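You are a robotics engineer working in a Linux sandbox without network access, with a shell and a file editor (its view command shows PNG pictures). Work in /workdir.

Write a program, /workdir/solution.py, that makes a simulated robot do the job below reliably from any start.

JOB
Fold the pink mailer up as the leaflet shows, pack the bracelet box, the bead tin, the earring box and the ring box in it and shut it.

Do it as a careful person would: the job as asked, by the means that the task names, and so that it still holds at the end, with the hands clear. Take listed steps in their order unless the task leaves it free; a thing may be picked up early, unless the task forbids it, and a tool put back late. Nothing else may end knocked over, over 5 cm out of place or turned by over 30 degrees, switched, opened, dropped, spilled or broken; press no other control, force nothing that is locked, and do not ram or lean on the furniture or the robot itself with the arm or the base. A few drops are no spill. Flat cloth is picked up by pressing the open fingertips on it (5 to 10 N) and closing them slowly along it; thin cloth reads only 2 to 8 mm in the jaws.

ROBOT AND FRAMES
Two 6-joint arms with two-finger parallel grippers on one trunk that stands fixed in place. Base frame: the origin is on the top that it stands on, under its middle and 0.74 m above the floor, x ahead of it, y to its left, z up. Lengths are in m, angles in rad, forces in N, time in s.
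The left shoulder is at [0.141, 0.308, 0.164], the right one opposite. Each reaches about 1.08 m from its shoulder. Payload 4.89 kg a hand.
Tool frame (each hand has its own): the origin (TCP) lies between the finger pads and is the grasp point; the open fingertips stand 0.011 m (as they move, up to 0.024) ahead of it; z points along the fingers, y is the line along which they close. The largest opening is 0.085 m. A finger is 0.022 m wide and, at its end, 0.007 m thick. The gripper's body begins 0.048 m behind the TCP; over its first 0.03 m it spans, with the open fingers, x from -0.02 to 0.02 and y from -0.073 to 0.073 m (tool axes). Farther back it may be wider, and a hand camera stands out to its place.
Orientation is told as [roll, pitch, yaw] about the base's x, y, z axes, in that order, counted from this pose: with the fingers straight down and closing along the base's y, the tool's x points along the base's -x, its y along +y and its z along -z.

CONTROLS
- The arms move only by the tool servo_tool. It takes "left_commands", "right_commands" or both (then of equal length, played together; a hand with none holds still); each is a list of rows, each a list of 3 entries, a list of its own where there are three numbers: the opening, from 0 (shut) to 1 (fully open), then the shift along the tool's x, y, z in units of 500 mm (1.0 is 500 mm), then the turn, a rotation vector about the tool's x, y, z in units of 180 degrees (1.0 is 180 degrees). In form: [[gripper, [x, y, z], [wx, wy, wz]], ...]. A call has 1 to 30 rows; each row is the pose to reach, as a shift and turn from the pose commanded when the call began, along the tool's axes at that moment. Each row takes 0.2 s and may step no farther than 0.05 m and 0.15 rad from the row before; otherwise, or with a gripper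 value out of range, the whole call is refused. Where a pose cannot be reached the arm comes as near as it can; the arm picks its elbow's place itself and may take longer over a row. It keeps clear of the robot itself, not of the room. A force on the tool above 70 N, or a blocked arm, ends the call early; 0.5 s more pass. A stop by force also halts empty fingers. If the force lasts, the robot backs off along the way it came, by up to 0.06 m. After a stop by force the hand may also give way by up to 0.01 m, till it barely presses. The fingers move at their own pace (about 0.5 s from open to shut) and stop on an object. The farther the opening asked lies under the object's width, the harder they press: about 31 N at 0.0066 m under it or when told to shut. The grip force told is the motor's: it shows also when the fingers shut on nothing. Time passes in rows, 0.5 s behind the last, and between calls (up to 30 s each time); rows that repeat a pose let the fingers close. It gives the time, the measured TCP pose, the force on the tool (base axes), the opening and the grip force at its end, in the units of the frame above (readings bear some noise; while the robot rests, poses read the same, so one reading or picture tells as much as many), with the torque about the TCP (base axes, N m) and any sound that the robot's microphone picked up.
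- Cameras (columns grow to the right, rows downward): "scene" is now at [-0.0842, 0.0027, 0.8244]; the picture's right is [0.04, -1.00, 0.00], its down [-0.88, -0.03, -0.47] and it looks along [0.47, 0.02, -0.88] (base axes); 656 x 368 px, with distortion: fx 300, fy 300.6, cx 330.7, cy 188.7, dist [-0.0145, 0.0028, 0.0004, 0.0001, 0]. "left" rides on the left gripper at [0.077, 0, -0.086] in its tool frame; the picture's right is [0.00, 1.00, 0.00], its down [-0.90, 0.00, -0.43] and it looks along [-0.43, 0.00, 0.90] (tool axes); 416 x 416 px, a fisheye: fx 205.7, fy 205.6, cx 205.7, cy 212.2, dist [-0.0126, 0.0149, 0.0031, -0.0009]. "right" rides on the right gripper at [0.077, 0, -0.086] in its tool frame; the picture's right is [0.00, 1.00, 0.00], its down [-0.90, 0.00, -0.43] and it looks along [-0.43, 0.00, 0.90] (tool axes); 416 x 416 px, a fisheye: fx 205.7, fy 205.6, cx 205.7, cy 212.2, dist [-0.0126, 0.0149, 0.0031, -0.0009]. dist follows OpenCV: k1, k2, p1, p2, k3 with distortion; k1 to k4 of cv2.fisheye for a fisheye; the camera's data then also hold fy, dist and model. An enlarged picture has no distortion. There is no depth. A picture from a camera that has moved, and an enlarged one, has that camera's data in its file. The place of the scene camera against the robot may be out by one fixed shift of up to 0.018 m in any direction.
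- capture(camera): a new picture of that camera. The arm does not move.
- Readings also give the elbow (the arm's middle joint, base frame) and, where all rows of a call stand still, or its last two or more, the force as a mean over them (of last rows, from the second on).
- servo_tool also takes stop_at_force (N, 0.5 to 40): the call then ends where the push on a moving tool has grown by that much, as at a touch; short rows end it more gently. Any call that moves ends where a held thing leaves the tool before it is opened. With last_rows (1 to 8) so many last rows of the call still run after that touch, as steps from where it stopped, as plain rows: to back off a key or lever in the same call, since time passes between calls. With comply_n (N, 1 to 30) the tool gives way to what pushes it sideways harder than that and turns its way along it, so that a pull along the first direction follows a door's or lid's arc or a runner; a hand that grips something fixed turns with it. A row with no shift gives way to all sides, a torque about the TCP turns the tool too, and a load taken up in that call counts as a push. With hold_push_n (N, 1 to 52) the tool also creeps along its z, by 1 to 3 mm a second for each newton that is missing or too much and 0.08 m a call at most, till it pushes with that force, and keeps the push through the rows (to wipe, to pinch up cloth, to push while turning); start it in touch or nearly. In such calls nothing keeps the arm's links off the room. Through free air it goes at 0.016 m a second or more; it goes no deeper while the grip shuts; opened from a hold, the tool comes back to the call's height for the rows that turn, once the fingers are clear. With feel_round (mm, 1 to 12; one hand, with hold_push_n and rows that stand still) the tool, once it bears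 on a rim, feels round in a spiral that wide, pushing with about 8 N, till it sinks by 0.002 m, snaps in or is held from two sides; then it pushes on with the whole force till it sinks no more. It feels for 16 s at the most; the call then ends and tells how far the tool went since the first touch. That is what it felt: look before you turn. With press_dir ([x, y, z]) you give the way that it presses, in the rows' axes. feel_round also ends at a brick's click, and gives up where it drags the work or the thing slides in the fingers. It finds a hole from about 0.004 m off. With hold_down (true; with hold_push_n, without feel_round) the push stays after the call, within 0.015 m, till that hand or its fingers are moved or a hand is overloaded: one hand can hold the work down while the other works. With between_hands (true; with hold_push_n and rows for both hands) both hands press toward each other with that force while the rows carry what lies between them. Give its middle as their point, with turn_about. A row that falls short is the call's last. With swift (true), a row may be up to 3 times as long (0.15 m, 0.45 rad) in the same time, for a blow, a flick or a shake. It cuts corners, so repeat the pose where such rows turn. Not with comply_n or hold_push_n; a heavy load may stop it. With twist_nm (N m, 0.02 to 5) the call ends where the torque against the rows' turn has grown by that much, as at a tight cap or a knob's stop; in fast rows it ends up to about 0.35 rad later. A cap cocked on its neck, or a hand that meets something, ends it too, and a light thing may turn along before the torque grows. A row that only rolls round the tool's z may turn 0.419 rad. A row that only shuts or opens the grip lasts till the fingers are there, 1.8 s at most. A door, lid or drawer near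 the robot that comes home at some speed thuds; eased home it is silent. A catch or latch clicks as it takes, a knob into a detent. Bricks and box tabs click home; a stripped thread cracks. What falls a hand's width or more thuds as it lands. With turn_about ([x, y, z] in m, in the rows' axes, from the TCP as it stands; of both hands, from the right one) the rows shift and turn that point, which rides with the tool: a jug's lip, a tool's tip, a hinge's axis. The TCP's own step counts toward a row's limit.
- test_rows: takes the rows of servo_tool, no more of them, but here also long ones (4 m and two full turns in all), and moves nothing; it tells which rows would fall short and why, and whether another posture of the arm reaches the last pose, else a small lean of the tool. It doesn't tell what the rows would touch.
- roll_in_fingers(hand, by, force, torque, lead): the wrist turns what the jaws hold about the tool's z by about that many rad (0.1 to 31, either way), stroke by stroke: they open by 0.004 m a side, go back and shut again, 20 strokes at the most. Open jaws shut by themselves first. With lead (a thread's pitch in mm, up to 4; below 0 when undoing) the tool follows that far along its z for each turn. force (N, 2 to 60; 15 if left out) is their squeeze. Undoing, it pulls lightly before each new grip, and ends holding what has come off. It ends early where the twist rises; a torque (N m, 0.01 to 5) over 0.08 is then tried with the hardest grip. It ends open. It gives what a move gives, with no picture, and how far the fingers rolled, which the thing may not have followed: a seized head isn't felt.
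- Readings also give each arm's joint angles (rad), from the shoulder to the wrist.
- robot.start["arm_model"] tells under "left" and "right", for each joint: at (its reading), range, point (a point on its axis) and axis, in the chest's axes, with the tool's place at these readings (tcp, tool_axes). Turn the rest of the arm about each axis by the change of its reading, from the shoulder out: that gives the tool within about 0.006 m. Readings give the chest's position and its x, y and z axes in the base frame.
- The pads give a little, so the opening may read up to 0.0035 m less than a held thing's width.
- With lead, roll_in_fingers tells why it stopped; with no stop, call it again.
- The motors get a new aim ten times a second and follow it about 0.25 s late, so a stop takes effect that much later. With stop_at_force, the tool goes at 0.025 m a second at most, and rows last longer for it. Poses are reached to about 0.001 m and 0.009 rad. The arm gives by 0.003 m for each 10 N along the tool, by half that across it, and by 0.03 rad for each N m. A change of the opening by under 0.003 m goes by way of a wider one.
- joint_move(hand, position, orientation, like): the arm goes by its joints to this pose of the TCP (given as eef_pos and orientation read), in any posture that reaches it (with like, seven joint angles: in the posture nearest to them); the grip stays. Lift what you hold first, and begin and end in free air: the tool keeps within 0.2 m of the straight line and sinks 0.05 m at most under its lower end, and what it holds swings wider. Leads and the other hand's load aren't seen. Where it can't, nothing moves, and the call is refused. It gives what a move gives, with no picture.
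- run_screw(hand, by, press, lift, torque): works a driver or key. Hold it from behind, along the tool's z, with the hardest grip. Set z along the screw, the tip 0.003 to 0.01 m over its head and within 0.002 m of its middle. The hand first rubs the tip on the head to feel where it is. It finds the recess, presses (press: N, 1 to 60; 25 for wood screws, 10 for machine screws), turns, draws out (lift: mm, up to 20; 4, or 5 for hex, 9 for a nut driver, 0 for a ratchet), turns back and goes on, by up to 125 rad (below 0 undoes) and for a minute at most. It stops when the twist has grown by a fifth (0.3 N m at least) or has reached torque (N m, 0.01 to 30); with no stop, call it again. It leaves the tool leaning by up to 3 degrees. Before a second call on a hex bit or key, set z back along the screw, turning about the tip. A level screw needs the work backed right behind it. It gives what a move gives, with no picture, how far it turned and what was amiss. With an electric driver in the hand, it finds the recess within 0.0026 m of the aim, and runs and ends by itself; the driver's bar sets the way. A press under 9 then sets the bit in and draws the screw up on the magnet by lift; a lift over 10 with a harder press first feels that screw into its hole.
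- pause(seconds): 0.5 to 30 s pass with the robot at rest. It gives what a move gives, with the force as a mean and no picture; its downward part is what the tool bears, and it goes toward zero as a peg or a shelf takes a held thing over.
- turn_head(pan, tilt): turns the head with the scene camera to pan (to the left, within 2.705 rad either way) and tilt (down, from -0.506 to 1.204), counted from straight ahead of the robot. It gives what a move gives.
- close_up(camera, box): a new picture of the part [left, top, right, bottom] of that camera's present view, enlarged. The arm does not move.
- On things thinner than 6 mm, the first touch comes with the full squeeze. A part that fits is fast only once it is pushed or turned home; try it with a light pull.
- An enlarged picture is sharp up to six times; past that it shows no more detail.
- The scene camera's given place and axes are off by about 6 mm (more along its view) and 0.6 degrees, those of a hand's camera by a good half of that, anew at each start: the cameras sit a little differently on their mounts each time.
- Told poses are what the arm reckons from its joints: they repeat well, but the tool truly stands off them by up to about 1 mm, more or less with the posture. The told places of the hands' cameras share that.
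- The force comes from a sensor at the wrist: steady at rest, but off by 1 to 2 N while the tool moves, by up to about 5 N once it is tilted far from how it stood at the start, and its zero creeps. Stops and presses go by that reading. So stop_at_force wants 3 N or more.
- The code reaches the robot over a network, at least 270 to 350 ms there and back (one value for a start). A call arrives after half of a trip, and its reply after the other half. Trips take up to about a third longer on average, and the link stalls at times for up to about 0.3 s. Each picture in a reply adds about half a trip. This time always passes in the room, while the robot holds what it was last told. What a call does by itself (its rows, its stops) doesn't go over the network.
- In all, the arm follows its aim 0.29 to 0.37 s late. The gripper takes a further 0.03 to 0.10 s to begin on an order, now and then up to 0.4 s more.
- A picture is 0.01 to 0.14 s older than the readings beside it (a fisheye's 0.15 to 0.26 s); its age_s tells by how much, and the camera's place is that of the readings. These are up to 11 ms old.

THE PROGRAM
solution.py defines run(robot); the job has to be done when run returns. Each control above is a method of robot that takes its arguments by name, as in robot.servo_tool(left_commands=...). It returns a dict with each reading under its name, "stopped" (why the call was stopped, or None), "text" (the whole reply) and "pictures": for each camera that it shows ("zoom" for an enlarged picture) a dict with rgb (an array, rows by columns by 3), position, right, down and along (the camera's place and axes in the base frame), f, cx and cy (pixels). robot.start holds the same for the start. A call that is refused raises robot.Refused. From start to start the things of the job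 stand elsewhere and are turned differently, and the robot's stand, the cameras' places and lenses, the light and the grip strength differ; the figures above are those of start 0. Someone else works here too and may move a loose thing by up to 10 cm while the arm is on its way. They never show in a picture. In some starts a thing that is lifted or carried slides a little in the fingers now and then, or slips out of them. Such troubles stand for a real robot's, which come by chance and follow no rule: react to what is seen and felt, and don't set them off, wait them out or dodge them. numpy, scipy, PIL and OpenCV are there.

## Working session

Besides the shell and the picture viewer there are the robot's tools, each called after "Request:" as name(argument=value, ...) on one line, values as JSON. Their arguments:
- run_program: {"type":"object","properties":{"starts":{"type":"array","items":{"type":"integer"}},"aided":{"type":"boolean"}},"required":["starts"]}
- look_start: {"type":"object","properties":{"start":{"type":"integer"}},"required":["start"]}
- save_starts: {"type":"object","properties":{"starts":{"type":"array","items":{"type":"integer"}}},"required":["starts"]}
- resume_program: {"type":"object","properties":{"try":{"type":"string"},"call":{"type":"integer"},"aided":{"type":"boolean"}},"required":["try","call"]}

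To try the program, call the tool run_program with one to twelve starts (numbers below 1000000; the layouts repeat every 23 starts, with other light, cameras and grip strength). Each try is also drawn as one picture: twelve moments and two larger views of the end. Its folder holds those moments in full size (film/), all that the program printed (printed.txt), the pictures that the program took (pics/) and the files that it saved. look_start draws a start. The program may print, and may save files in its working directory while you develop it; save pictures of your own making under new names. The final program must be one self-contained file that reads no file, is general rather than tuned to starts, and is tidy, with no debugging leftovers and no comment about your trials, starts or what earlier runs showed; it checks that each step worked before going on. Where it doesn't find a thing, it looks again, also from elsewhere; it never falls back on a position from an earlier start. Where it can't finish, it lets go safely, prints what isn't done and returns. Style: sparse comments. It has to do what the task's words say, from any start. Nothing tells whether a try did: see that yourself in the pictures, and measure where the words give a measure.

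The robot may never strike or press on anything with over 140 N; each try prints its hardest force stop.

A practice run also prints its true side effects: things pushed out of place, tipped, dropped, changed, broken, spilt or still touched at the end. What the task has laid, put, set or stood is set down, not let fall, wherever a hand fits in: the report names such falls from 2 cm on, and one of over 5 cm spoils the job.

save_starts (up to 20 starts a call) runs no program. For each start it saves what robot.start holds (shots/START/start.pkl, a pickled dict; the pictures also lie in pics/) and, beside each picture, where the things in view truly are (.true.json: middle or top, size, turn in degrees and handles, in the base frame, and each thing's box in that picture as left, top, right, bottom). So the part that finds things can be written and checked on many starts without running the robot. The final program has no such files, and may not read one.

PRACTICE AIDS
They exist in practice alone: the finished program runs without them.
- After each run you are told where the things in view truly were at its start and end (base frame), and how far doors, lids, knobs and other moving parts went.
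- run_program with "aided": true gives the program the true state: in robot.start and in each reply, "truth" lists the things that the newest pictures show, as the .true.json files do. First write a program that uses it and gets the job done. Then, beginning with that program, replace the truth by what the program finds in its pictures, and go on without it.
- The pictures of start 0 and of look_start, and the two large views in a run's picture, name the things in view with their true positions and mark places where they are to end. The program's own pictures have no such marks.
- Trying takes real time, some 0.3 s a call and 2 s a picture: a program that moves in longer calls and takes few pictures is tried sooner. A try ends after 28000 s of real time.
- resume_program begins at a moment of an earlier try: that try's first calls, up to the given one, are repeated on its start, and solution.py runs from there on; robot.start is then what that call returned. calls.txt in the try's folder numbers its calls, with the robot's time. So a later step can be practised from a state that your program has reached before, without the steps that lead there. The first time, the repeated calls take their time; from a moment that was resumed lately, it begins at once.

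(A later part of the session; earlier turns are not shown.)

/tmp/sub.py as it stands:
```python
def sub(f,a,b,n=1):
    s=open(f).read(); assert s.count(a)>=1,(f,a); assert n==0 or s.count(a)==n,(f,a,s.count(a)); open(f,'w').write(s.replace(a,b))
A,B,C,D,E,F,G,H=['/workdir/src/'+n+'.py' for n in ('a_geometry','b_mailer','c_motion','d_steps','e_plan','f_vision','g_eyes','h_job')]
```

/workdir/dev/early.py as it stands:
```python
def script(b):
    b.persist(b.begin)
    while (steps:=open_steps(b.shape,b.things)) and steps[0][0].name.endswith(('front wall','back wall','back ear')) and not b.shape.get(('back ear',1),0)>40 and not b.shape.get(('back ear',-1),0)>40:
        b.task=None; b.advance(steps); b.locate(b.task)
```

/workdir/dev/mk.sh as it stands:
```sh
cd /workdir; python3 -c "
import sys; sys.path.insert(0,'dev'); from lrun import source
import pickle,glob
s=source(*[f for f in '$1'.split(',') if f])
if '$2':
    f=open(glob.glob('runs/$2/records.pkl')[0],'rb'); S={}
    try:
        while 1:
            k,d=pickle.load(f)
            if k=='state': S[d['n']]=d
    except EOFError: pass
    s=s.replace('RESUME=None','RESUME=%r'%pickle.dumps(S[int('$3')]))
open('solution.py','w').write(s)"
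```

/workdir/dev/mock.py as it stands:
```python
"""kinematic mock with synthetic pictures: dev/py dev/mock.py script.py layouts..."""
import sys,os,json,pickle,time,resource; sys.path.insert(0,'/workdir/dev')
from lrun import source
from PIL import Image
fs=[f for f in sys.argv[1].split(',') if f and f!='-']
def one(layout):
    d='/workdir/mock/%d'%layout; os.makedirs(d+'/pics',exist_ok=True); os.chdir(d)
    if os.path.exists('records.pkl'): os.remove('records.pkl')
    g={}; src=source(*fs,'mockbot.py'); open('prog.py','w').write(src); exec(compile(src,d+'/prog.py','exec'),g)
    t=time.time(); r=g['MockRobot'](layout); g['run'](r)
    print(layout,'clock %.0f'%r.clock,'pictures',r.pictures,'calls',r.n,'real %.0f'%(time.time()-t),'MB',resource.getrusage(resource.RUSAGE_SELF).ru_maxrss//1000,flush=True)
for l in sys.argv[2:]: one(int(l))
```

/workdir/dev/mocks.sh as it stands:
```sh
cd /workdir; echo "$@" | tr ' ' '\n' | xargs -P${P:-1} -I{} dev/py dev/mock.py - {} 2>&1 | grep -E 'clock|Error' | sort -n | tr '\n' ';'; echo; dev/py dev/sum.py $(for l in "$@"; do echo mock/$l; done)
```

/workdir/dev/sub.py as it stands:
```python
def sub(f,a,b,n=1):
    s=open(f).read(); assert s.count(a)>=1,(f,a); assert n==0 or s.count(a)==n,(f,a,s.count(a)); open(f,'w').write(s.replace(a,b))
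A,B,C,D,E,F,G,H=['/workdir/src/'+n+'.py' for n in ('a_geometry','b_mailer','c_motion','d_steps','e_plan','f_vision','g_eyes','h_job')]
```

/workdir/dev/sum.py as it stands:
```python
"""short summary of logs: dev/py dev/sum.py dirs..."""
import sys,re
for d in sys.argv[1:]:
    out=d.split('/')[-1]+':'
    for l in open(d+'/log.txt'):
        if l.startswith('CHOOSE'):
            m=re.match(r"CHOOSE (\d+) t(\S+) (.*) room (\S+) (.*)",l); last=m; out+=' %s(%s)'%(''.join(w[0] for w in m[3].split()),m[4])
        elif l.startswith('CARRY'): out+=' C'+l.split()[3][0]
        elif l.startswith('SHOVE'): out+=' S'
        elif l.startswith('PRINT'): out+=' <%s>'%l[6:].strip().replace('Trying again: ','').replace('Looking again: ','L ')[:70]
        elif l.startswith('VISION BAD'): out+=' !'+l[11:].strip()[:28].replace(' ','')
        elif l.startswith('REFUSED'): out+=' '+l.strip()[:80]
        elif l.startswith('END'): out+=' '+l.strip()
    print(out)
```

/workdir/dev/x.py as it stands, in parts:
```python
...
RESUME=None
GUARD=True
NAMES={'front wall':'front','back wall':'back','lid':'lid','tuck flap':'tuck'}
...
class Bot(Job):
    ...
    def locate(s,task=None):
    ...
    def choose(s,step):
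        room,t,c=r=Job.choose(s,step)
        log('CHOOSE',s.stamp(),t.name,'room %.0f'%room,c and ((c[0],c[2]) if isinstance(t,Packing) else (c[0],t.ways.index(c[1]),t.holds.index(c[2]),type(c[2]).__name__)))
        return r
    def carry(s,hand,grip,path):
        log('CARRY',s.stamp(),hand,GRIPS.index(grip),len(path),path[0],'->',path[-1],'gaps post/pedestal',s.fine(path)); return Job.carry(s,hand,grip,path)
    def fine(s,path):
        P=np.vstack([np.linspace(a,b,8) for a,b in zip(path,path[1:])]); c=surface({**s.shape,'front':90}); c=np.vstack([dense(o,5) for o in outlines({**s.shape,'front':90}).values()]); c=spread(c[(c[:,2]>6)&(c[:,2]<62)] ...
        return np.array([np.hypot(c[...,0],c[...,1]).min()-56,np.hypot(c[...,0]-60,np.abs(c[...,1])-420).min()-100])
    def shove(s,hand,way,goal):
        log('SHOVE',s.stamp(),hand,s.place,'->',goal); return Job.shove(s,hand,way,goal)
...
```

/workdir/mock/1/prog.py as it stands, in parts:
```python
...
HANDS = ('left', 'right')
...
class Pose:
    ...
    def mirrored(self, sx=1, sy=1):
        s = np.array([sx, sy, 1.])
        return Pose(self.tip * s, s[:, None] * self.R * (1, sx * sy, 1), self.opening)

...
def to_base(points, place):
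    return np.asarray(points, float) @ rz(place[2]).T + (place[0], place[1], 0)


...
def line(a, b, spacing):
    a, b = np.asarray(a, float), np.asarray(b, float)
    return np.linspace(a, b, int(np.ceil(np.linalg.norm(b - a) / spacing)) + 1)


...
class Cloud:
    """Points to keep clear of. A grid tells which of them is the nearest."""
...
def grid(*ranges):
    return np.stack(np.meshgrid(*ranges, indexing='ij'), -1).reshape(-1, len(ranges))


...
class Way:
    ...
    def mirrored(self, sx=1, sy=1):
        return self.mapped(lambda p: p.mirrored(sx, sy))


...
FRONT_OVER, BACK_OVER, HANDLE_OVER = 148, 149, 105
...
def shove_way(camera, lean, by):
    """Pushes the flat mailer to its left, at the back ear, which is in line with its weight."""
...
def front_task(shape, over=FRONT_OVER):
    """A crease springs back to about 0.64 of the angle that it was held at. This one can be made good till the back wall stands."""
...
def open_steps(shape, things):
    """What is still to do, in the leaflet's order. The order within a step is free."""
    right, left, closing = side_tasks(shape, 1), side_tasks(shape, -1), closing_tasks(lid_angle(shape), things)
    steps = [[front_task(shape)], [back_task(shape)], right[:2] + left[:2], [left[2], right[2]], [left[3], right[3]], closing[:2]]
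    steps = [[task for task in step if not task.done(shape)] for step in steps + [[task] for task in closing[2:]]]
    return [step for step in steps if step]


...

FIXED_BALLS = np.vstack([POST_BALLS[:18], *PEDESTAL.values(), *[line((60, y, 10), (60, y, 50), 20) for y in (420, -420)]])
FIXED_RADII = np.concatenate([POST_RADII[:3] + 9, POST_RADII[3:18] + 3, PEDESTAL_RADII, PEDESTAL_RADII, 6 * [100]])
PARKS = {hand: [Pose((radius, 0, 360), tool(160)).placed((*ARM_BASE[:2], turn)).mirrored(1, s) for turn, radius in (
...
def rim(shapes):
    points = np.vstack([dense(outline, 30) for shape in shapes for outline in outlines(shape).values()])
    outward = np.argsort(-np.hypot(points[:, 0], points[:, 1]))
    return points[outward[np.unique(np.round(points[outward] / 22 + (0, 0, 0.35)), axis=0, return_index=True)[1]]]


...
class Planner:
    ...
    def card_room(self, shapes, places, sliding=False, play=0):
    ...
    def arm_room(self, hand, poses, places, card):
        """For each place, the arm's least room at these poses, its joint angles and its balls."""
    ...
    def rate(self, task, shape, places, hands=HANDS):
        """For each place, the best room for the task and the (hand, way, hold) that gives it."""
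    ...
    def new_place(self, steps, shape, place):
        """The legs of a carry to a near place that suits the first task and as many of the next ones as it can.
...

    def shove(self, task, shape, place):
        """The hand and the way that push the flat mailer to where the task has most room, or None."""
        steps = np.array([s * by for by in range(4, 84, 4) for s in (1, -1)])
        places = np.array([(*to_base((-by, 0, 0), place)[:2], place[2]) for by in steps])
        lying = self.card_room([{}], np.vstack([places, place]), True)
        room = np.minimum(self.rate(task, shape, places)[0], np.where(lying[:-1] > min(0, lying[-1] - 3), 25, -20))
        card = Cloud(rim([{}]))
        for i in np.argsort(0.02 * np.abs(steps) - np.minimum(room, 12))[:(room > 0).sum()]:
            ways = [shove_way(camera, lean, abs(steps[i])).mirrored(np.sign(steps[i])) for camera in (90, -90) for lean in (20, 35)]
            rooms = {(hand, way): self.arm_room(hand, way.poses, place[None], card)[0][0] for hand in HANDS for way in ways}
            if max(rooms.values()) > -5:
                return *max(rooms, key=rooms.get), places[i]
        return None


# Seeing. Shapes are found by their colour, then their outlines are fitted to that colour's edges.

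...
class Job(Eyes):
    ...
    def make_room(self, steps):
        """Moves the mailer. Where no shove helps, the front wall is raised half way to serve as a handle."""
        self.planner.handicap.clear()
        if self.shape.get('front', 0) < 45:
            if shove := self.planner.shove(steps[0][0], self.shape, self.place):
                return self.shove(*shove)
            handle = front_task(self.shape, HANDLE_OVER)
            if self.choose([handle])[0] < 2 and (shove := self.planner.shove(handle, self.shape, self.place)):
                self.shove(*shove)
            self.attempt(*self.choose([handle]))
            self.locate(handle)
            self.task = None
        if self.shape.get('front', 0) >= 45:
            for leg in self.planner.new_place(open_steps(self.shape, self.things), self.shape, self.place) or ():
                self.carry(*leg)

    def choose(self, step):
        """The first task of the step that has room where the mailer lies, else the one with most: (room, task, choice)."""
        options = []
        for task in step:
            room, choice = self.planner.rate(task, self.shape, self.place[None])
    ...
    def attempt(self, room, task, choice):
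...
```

```bash
cd /tmp; cat > e.py <<'E'
from sub import *
sub(E,'6 * [100]','6 * [97]')
s=open(E).read(); i=s.index('    def shove(self, task')
s=s[:i]+'''    def shove(self, task, shape, place):
        """The most room that a sideways push of the flat mailer gives the task, and the (hand, way, goal) of it if one is needed."""
        steps = np.arange(-81, 82, 3)
        places = np.array([(*to_base((-by, 0, 0), place)[:2], place[2]) for by in steps])
        lying, home = self.card_room([{}], places, True), len(steps) // 2
        room = np.minimum(self.rate(task, shape, places)[0], np.where(lying > min(0, lying[home] - 3), 25, -20))
        card = Cloud(rim([{}]))
        for i in np.argsort(0.02 * np.abs(steps) - np.minimum(room, 12)):
            if room[i] < room[home] + 4:
                break
            ways = [shove_way(camera, lean, abs(steps[i])).mirrored(np.sign(steps[i])) for camera in (90, -90) for lean in (20, 35)]
            rooms = {(hand, way): self.arm_room(hand, way.poses, place[None], card)[0][0] for hand in HANDS for way in ways}
            if max(rooms.values()) > -5:
                return room[i], (*max(rooms, key=rooms.get), places[i])
        return room[home], None
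'''
open(E,'w').write(s)
sub(H,'''            if shove := self.planner.shove(steps[0][0], self.shape, self.place):
                return self.shove(*shove)
            handle = front_task(self.shape, HANDLE_OVER)
            if self.choose([handle])[0] < 2 and (shove := self.planner.shove(handle, self.shape, self.place)):
                self.shove(*shove)
            self.attempt(*self.choose([handle]))
            self.locate(handle)
            self.task = None
        if self.shape.get('front', 0) >= 45:
            for leg in self.planner.new_place(open_steps(self.shape, self.things), self.shape, self.place) or ():
                self.carry(*leg)
''','''            handle = front_task(self.shape, HANDLE_OVER)
            whole, half = (self.planner.shove(task, self.shape, self.place) for task in (steps[0][0], handle))
            direct = whole[0] > min(0, half[0] - 6)
            if shove := (whole if direct else half)[1]:
                self.shove(*shove)
            if direct:
                return
            self.attempt(*self.choose([handle]))
            self.locate(handle)
            self.task = None
        if self.shape.get('front', 0) >= 45:
            for leg in self.planner.new_place(open_steps(self.shape, self.things), self.shape, self.place) or ():
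                self.carry(*leg)
''')
sub(H,'Where no shove helps, the','Where no shove gives room, the')
E
python3 e.py; cd /workdir; sed -i 's/min()-100\])/min()-97])/' dev/x.py; echo 1 3 5 6 7 9 10 11 13 15 17 18 20 21 | tr ' ' '\n' | xargs -P2 -I{} dev/py dev/mock.py early.py {} >/dev/null 2>&1; for l in 1 3 5 6 7 9 10 11 13 15 17 18 20 21; do dev/py dev/sum.py mock/$l | cut -c1-130; grep -h -E "^CARRY" mock/$l/log.txt | cut -d' ' -f4- | sed 's/gaps post.pedestal//' | cut -c1-100; done; grep -o "lfe=[-0-9]*" runs/041_start28/log.txt | head -8 | tr '\n' ' '
```

```text
1: fw(-13) fw(16) Cr fw(13) bw(-20) Cr bw(19) rbe(-20) Cr rbe(24) END 136 t291/58/54
right 2 3 [ 56.9 174.9 255.3] -> [ 16.9 174.9 255.3]  [10.4  6. ]
right 2 5 [ 20.1 171.  255.4] -> [100.1 171.  235.4]  [5.4 6.1]
right 2 6 [ 97.9 171.4 235.3] -> [197.9 151.4 285.3]  [13.8 21.9]
3: !thing fw(-20) S fw(16) bw(-20) Cr bw(9) rbe(-20) Cr rbe(25) END 113 t241/45/42
right 2 5 [ 37.8 204.5 275.8] -> [ 77.8 184.5 235.8]  [4.6 5.8]
right 2 7 [ 71.7 180.6 236.4] -> [191.7 140.6 286.4]  [1.5 6.9]
5: fw(-20) S fw(-5) S fw(2) bw(-17) Cr bw(10) rbe(-20) Cr rbe(23) END 123 t253/50/48
right 2 4 [ 99.1 181.3 262.4] -> [ 99.1 181.3 234.9]  [ 4.6 -1.3]
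right 2 6 [101.6 174.5 235.1] -> [201.6 154.5 285.1]  [18.2 19.3]
6: fw(-20) S fw(-12) fw(-12) bw(-18) Cr bw(9) rbe(-20) Cr rbe(22) END 114 t243/42/39
right 2 4 [ 91.2 196.6 272.2] -> [ 91.2 176.6 242.2]  [-3.  -1.6]
right 2 6 [ 91.6 176.5 243.1] -> [191.6 136.5 293.1]  [10.   7.9]
7: fw(-20) S fw(14) bw(-20) Cr bw(-1) rbe(-20) Cl rbe(19) END 118 t257/33/32
right 2 3 [ 31.8 208.3 281.6] -> [ 31.8 188.3 261.6]  [ 8.9 13.4]
left 6 14 [ 29.3 187.6 260.7] -> [ 69.3 167.6 320.7]  [6.1 1.3]
9: !thing fw(-20) S fw(6) bw(-20) Cl bw(7) lfe(6) rfe(-10) Cr rbe(23) END 133 t288/50/45
left 6 19 [ 42.3 194.3 275. ] -> [282.3 126.3 442.5]  [-2.  31.5]
right 5 15 [277.7 120.4 442.1] -> [ 397.7 -119.6  492.1]  [ 90.1 137.4]
10: fw(-20) S fw(8) bw(-20) Cr bw(3) rbe(-20) Cr rbe(22) END 114 t247/41/37
right 2 4 [ 26.9 213.5 288.6] -> [ 38.9 187.5 261.1]  [11.8  9.2]
right 2 9 [ 39.1 190.5 259.9] -> [199.1 130.5 289.9]  [7.  2.5]
11: fw(-20) S fw(-9) Cr fw(17) bw(-20) Cr bw(10) rbe(-20) Cr rbe(8) END 144 t296/57/53
right 2 3 [ 90.5 195.  274.7] -> [ 90.5 215.  294.7]  [16.2  4.8]
right 2 9 [ 87.7 217.2 293.5] -> [ 93.7 171.2 238.5]  [20.2  7.6]
right 2 6 [ 95.7 173.2 237.9] -> [195.7 153.2 287.9]  [12.6 16.8]
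13: fw(-20) S fw(6) Cr fw(19) bw(-20) Cr bw(9) rbe(-20) Cr rbe(25) END 148 t312/60/56
right 2 2 [ 47.5 184.2 263.1] -> [ 27.5 204.2 273.1]  [ 5.8 11.3]
right 2 2 [ 24.4 203.  273.2] -> [ 44.4 183.  263.2]  [ 6.  13.9]
right 2 9 [ 40.5 178.3 261.6] -> [200.5 138.3 281.6]  [0.6 3.6]
15: fw(-20) S fw(-0) Cr fw(23) bw(-20) Cr bw(10) rbe(-20) Cr rbe(25) END 143 t292/56/51
right 2 3 [ 68.6 202.1 274.8] -> [ 28.6 202.1 274.8]  [6.9 8.8]
right 2 5 [ 33.2 205.1 276.5] -> [ 79.2 185.1 234. ]  [9.  5.2]
right 0 7 [ 81.8 186.7 233.7] -> [201.8 146.7 283.7]  [ 9.  10.5]
17: fw(-13) S fw(5) Cr fw(23) bw(-20) Cr bw(9) lbe(-16) Cr rbe(12) END 152 t328/61/57
right 2 3 [ 68.  166.9 246.6] -> [ 28.  166.9 246.6]  [18.9 10. ]
right 2 17 [ 29.6 170.1 246.2] -> [235.6 190.1  96.2]  [46.8  6.7]
right 4 21 [234.5 190.7  97.1] -> [314.5 230.7 247.1]  [56.3 12.2]
18: fw(-20) S fw(1) bw(-20) Cr bw(7) rbe(-20) Cr rbe(21) END 117 t249/39/36
right 2 7 [ 40.7 218.6 299.8] -> [ 80.7 184.6 234.8]  [8.  7.7]
right 2 7 [ 82.4 182.  232.8] -> [202.4 162.  292.8]  [5.1 7.6]
20: fw(-20) S fw(-10) S fw(11) bw(-20) Cr bw(10) rbe(-20) Cr rbe(23) END 124 t258/42/39
right 2 8 [ 58.9 216.6 287.6] -> [104.9 176.6 232.6]  [11.4 10.1]
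right 2 6 [106.9 173.5 232.9] -> [206.9 153.5 282.9]  [21.5 24.5]
21: !thing fw(-20) S fw(6) Cr fw(24) bw(-20) Cr bw(5) rbe(-20) Cr rbe(15) END 146 t311/54/51
right 2 3 [ 63.5 210.3 278.6] -> [ 23.5 210.3 278.6]  [12.5 14. ]
right 2 3 [ 27.9 209.2 278.2] -> [ 27.9 189.2 260.7]  [12.1 13.1]
right 2 12 [ 30.2 187.  261.3] -> [250.2 167.  261.3]  [ 6.8 10.1]
lfe=-10 lfe=-0 lfe=1 lfe=150 lfe=89 lfe=6 lfe=89 lfe=6 
```

```bash
cd /tmp; cat > e.py <<'E'
from sub import *
sub(E,'''*[line((60, y, 10), (60, y, 50), 20) for y in (420, -420)]])''','''grid((25, 60, 95), (408, -408), (12, 44))])''')
sub(E,'6 * [97]','12 * [80]')
E
python3 e.py; cd /workdir; sed -i 's/np.hypot(c\[...,0\]-60,np.abs(c\[...,1\])-420).min()-97/np.hypot(np.maximum(np.abs(c[...,0]-60)-35,0),np.abs(c[...,1])-408).min()-80/' dev/x.py; echo 1 3 5 6 7 9 10 11 13 15 17 18 20 21 | tr ' ' '\n' | xargs -P2 -I{} dev/py dev/mock.py early.py {} >/dev/null 2>&1; for l in 1 3 5 6 7 9 10 11 13 15 17 18 20 21; do dev/py dev/sum.py mock/$l | cut -c1-130 | sed 's/END.*//' | tr '\n' ' '; grep -h -E "^CARRY" mock/$l/log.txt | sed 's/.*gaps post.pedestal//' | tr '\n' ' '; echo; done
```

```text
1: fw(-13) S fw(2) Cr fw(18) bw(-20) Cr bw(10) rbe(-20) Cr rbe(19)   [15.6  7.9]  [4.9 8.1]  [21.3  9.3] 
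3: !thing fw(-20) S fw(-2) bw(-20) Cr bw(15) rbe(-20) Cr rbe(25)   [4.7 9.3]  [13.4  7.9] 
5: fw(-20) S fw(-3) S fw(2) bw(-17) Cr bw(10) rbe(-20) Cr rbe(23)   [4.6 1. ]  [18.2 10.8] 
6: fw(-20) S fw(-2) bw(-20) Cr bw(10) rbe(-20) Cr rbe(18)   [ 3.2 -4.3]  [23.7  8.9] 
7: fw(-20) S fw(14) bw(-20) Cr bw(-1) rbe(-20) Cl rbe(19)   [8.9 2.5]  [6.1 0.5] 
9: !thing fw(-20) S fw(6) bw(-20) Cl bw(7) lfe(6) rfe(-10) Cr rbe(23)   [-2. 18.]  [ 90.1 120.9] 
10: fw(-20) S fw(8) bw(-20) Cl bw(6) rbe(-20) Cr rbe(13)   [13.8 46.6]  [ 9.8 15.3] 
11: fw(-20) S fw(-9) S fw(-7) Cr fw(25) bw(-20) Cr bw(9) rbe(-20) Cr rbe(11)   [18.5 -1.4]  [4.  3.4]  [8.7 9.1] 
13: fw(-20) S fw(-0) bw(5) rbe(-20) Cr rbe(18)   [3.2 5. ] 
15: fw(-20) S fw(-11) fw(-11) bw(-20) Cr bw(12) rbe(-20) Cr rbe(17)   [1.  2.4]  [5.1 3.9] 
17: fw(-16) S fw(4) Cr fw(18) bw(-20) Cr bw(7) rbe(-20) Cr rbe(18)   [18.9 15. ]  [8.  4.9]  [8.9 4.8] 
18: fw(-20) S fw(1) bw(-20) Cr bw(8) rbe(-20) Cr rbe(24)   [8.  7.3]  [ 8.5 11.3] 
20: fw(-20) S fw(-2) Cr fw(25) bw(-20) Cr bw(10) rbe(-20) Cr rbe(25)   [27.  20.1]  [4.4 7.5]  [ 9.2 16.2] 
21: !thing fw(-20) S fw(-6) Cr fw(16) bw(-20) Cl bw(8) rbe(-20) Cr rbe(17)   [6.5 6.4]  [ 3.8 26.4]  [13.4 19.4] 
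```

```bash
cd /workdir; P=2 bash dev/mocks.sh 0 21 | cut -c1-420; sed -i 's/^GUARD=True/GUARD=False/' dev/x.py; bash dev/mk.sh ""; grep -n "^GUARD" solution.py; cp -r src bak/src_042
```

```text
0 clock 745 pictures 104 calls 372 real 95 MB 261;21 clock 941 pictures 127 calls 471 real 121 MB 263;
0: fw(25) bw(-20) Cr bw(18) rfe(9) lbe(14) lfe(25) rbe(-20) Cr rbe(15) low(24) row(21) liw(7) riw(25) rw(25) lw(25) t(24) bb(14) bt(25) eb(22) rb(25) l(6) <The mailer is folded, packed and shut.> END 370 t735/95/83
21: !thing fw(-20) S fw(-6) Cr fw(16) bw(-20) Cl bw(8) rbe(-20) Cr rbe(17) rfe(18) lfe(23) lbe(-20) Cr lbe(17) low(18) row(-20) Cr row(17) liw(10) riw(14) lw(-8) Cr rw(20) lw(25) t(24) bb(15) bt(25) eb(25) rb(25) l(-20) Cr l(16) <The mailer is folded, packed and shut.> END 469 t931/121/106
1976:GUARD=False
```

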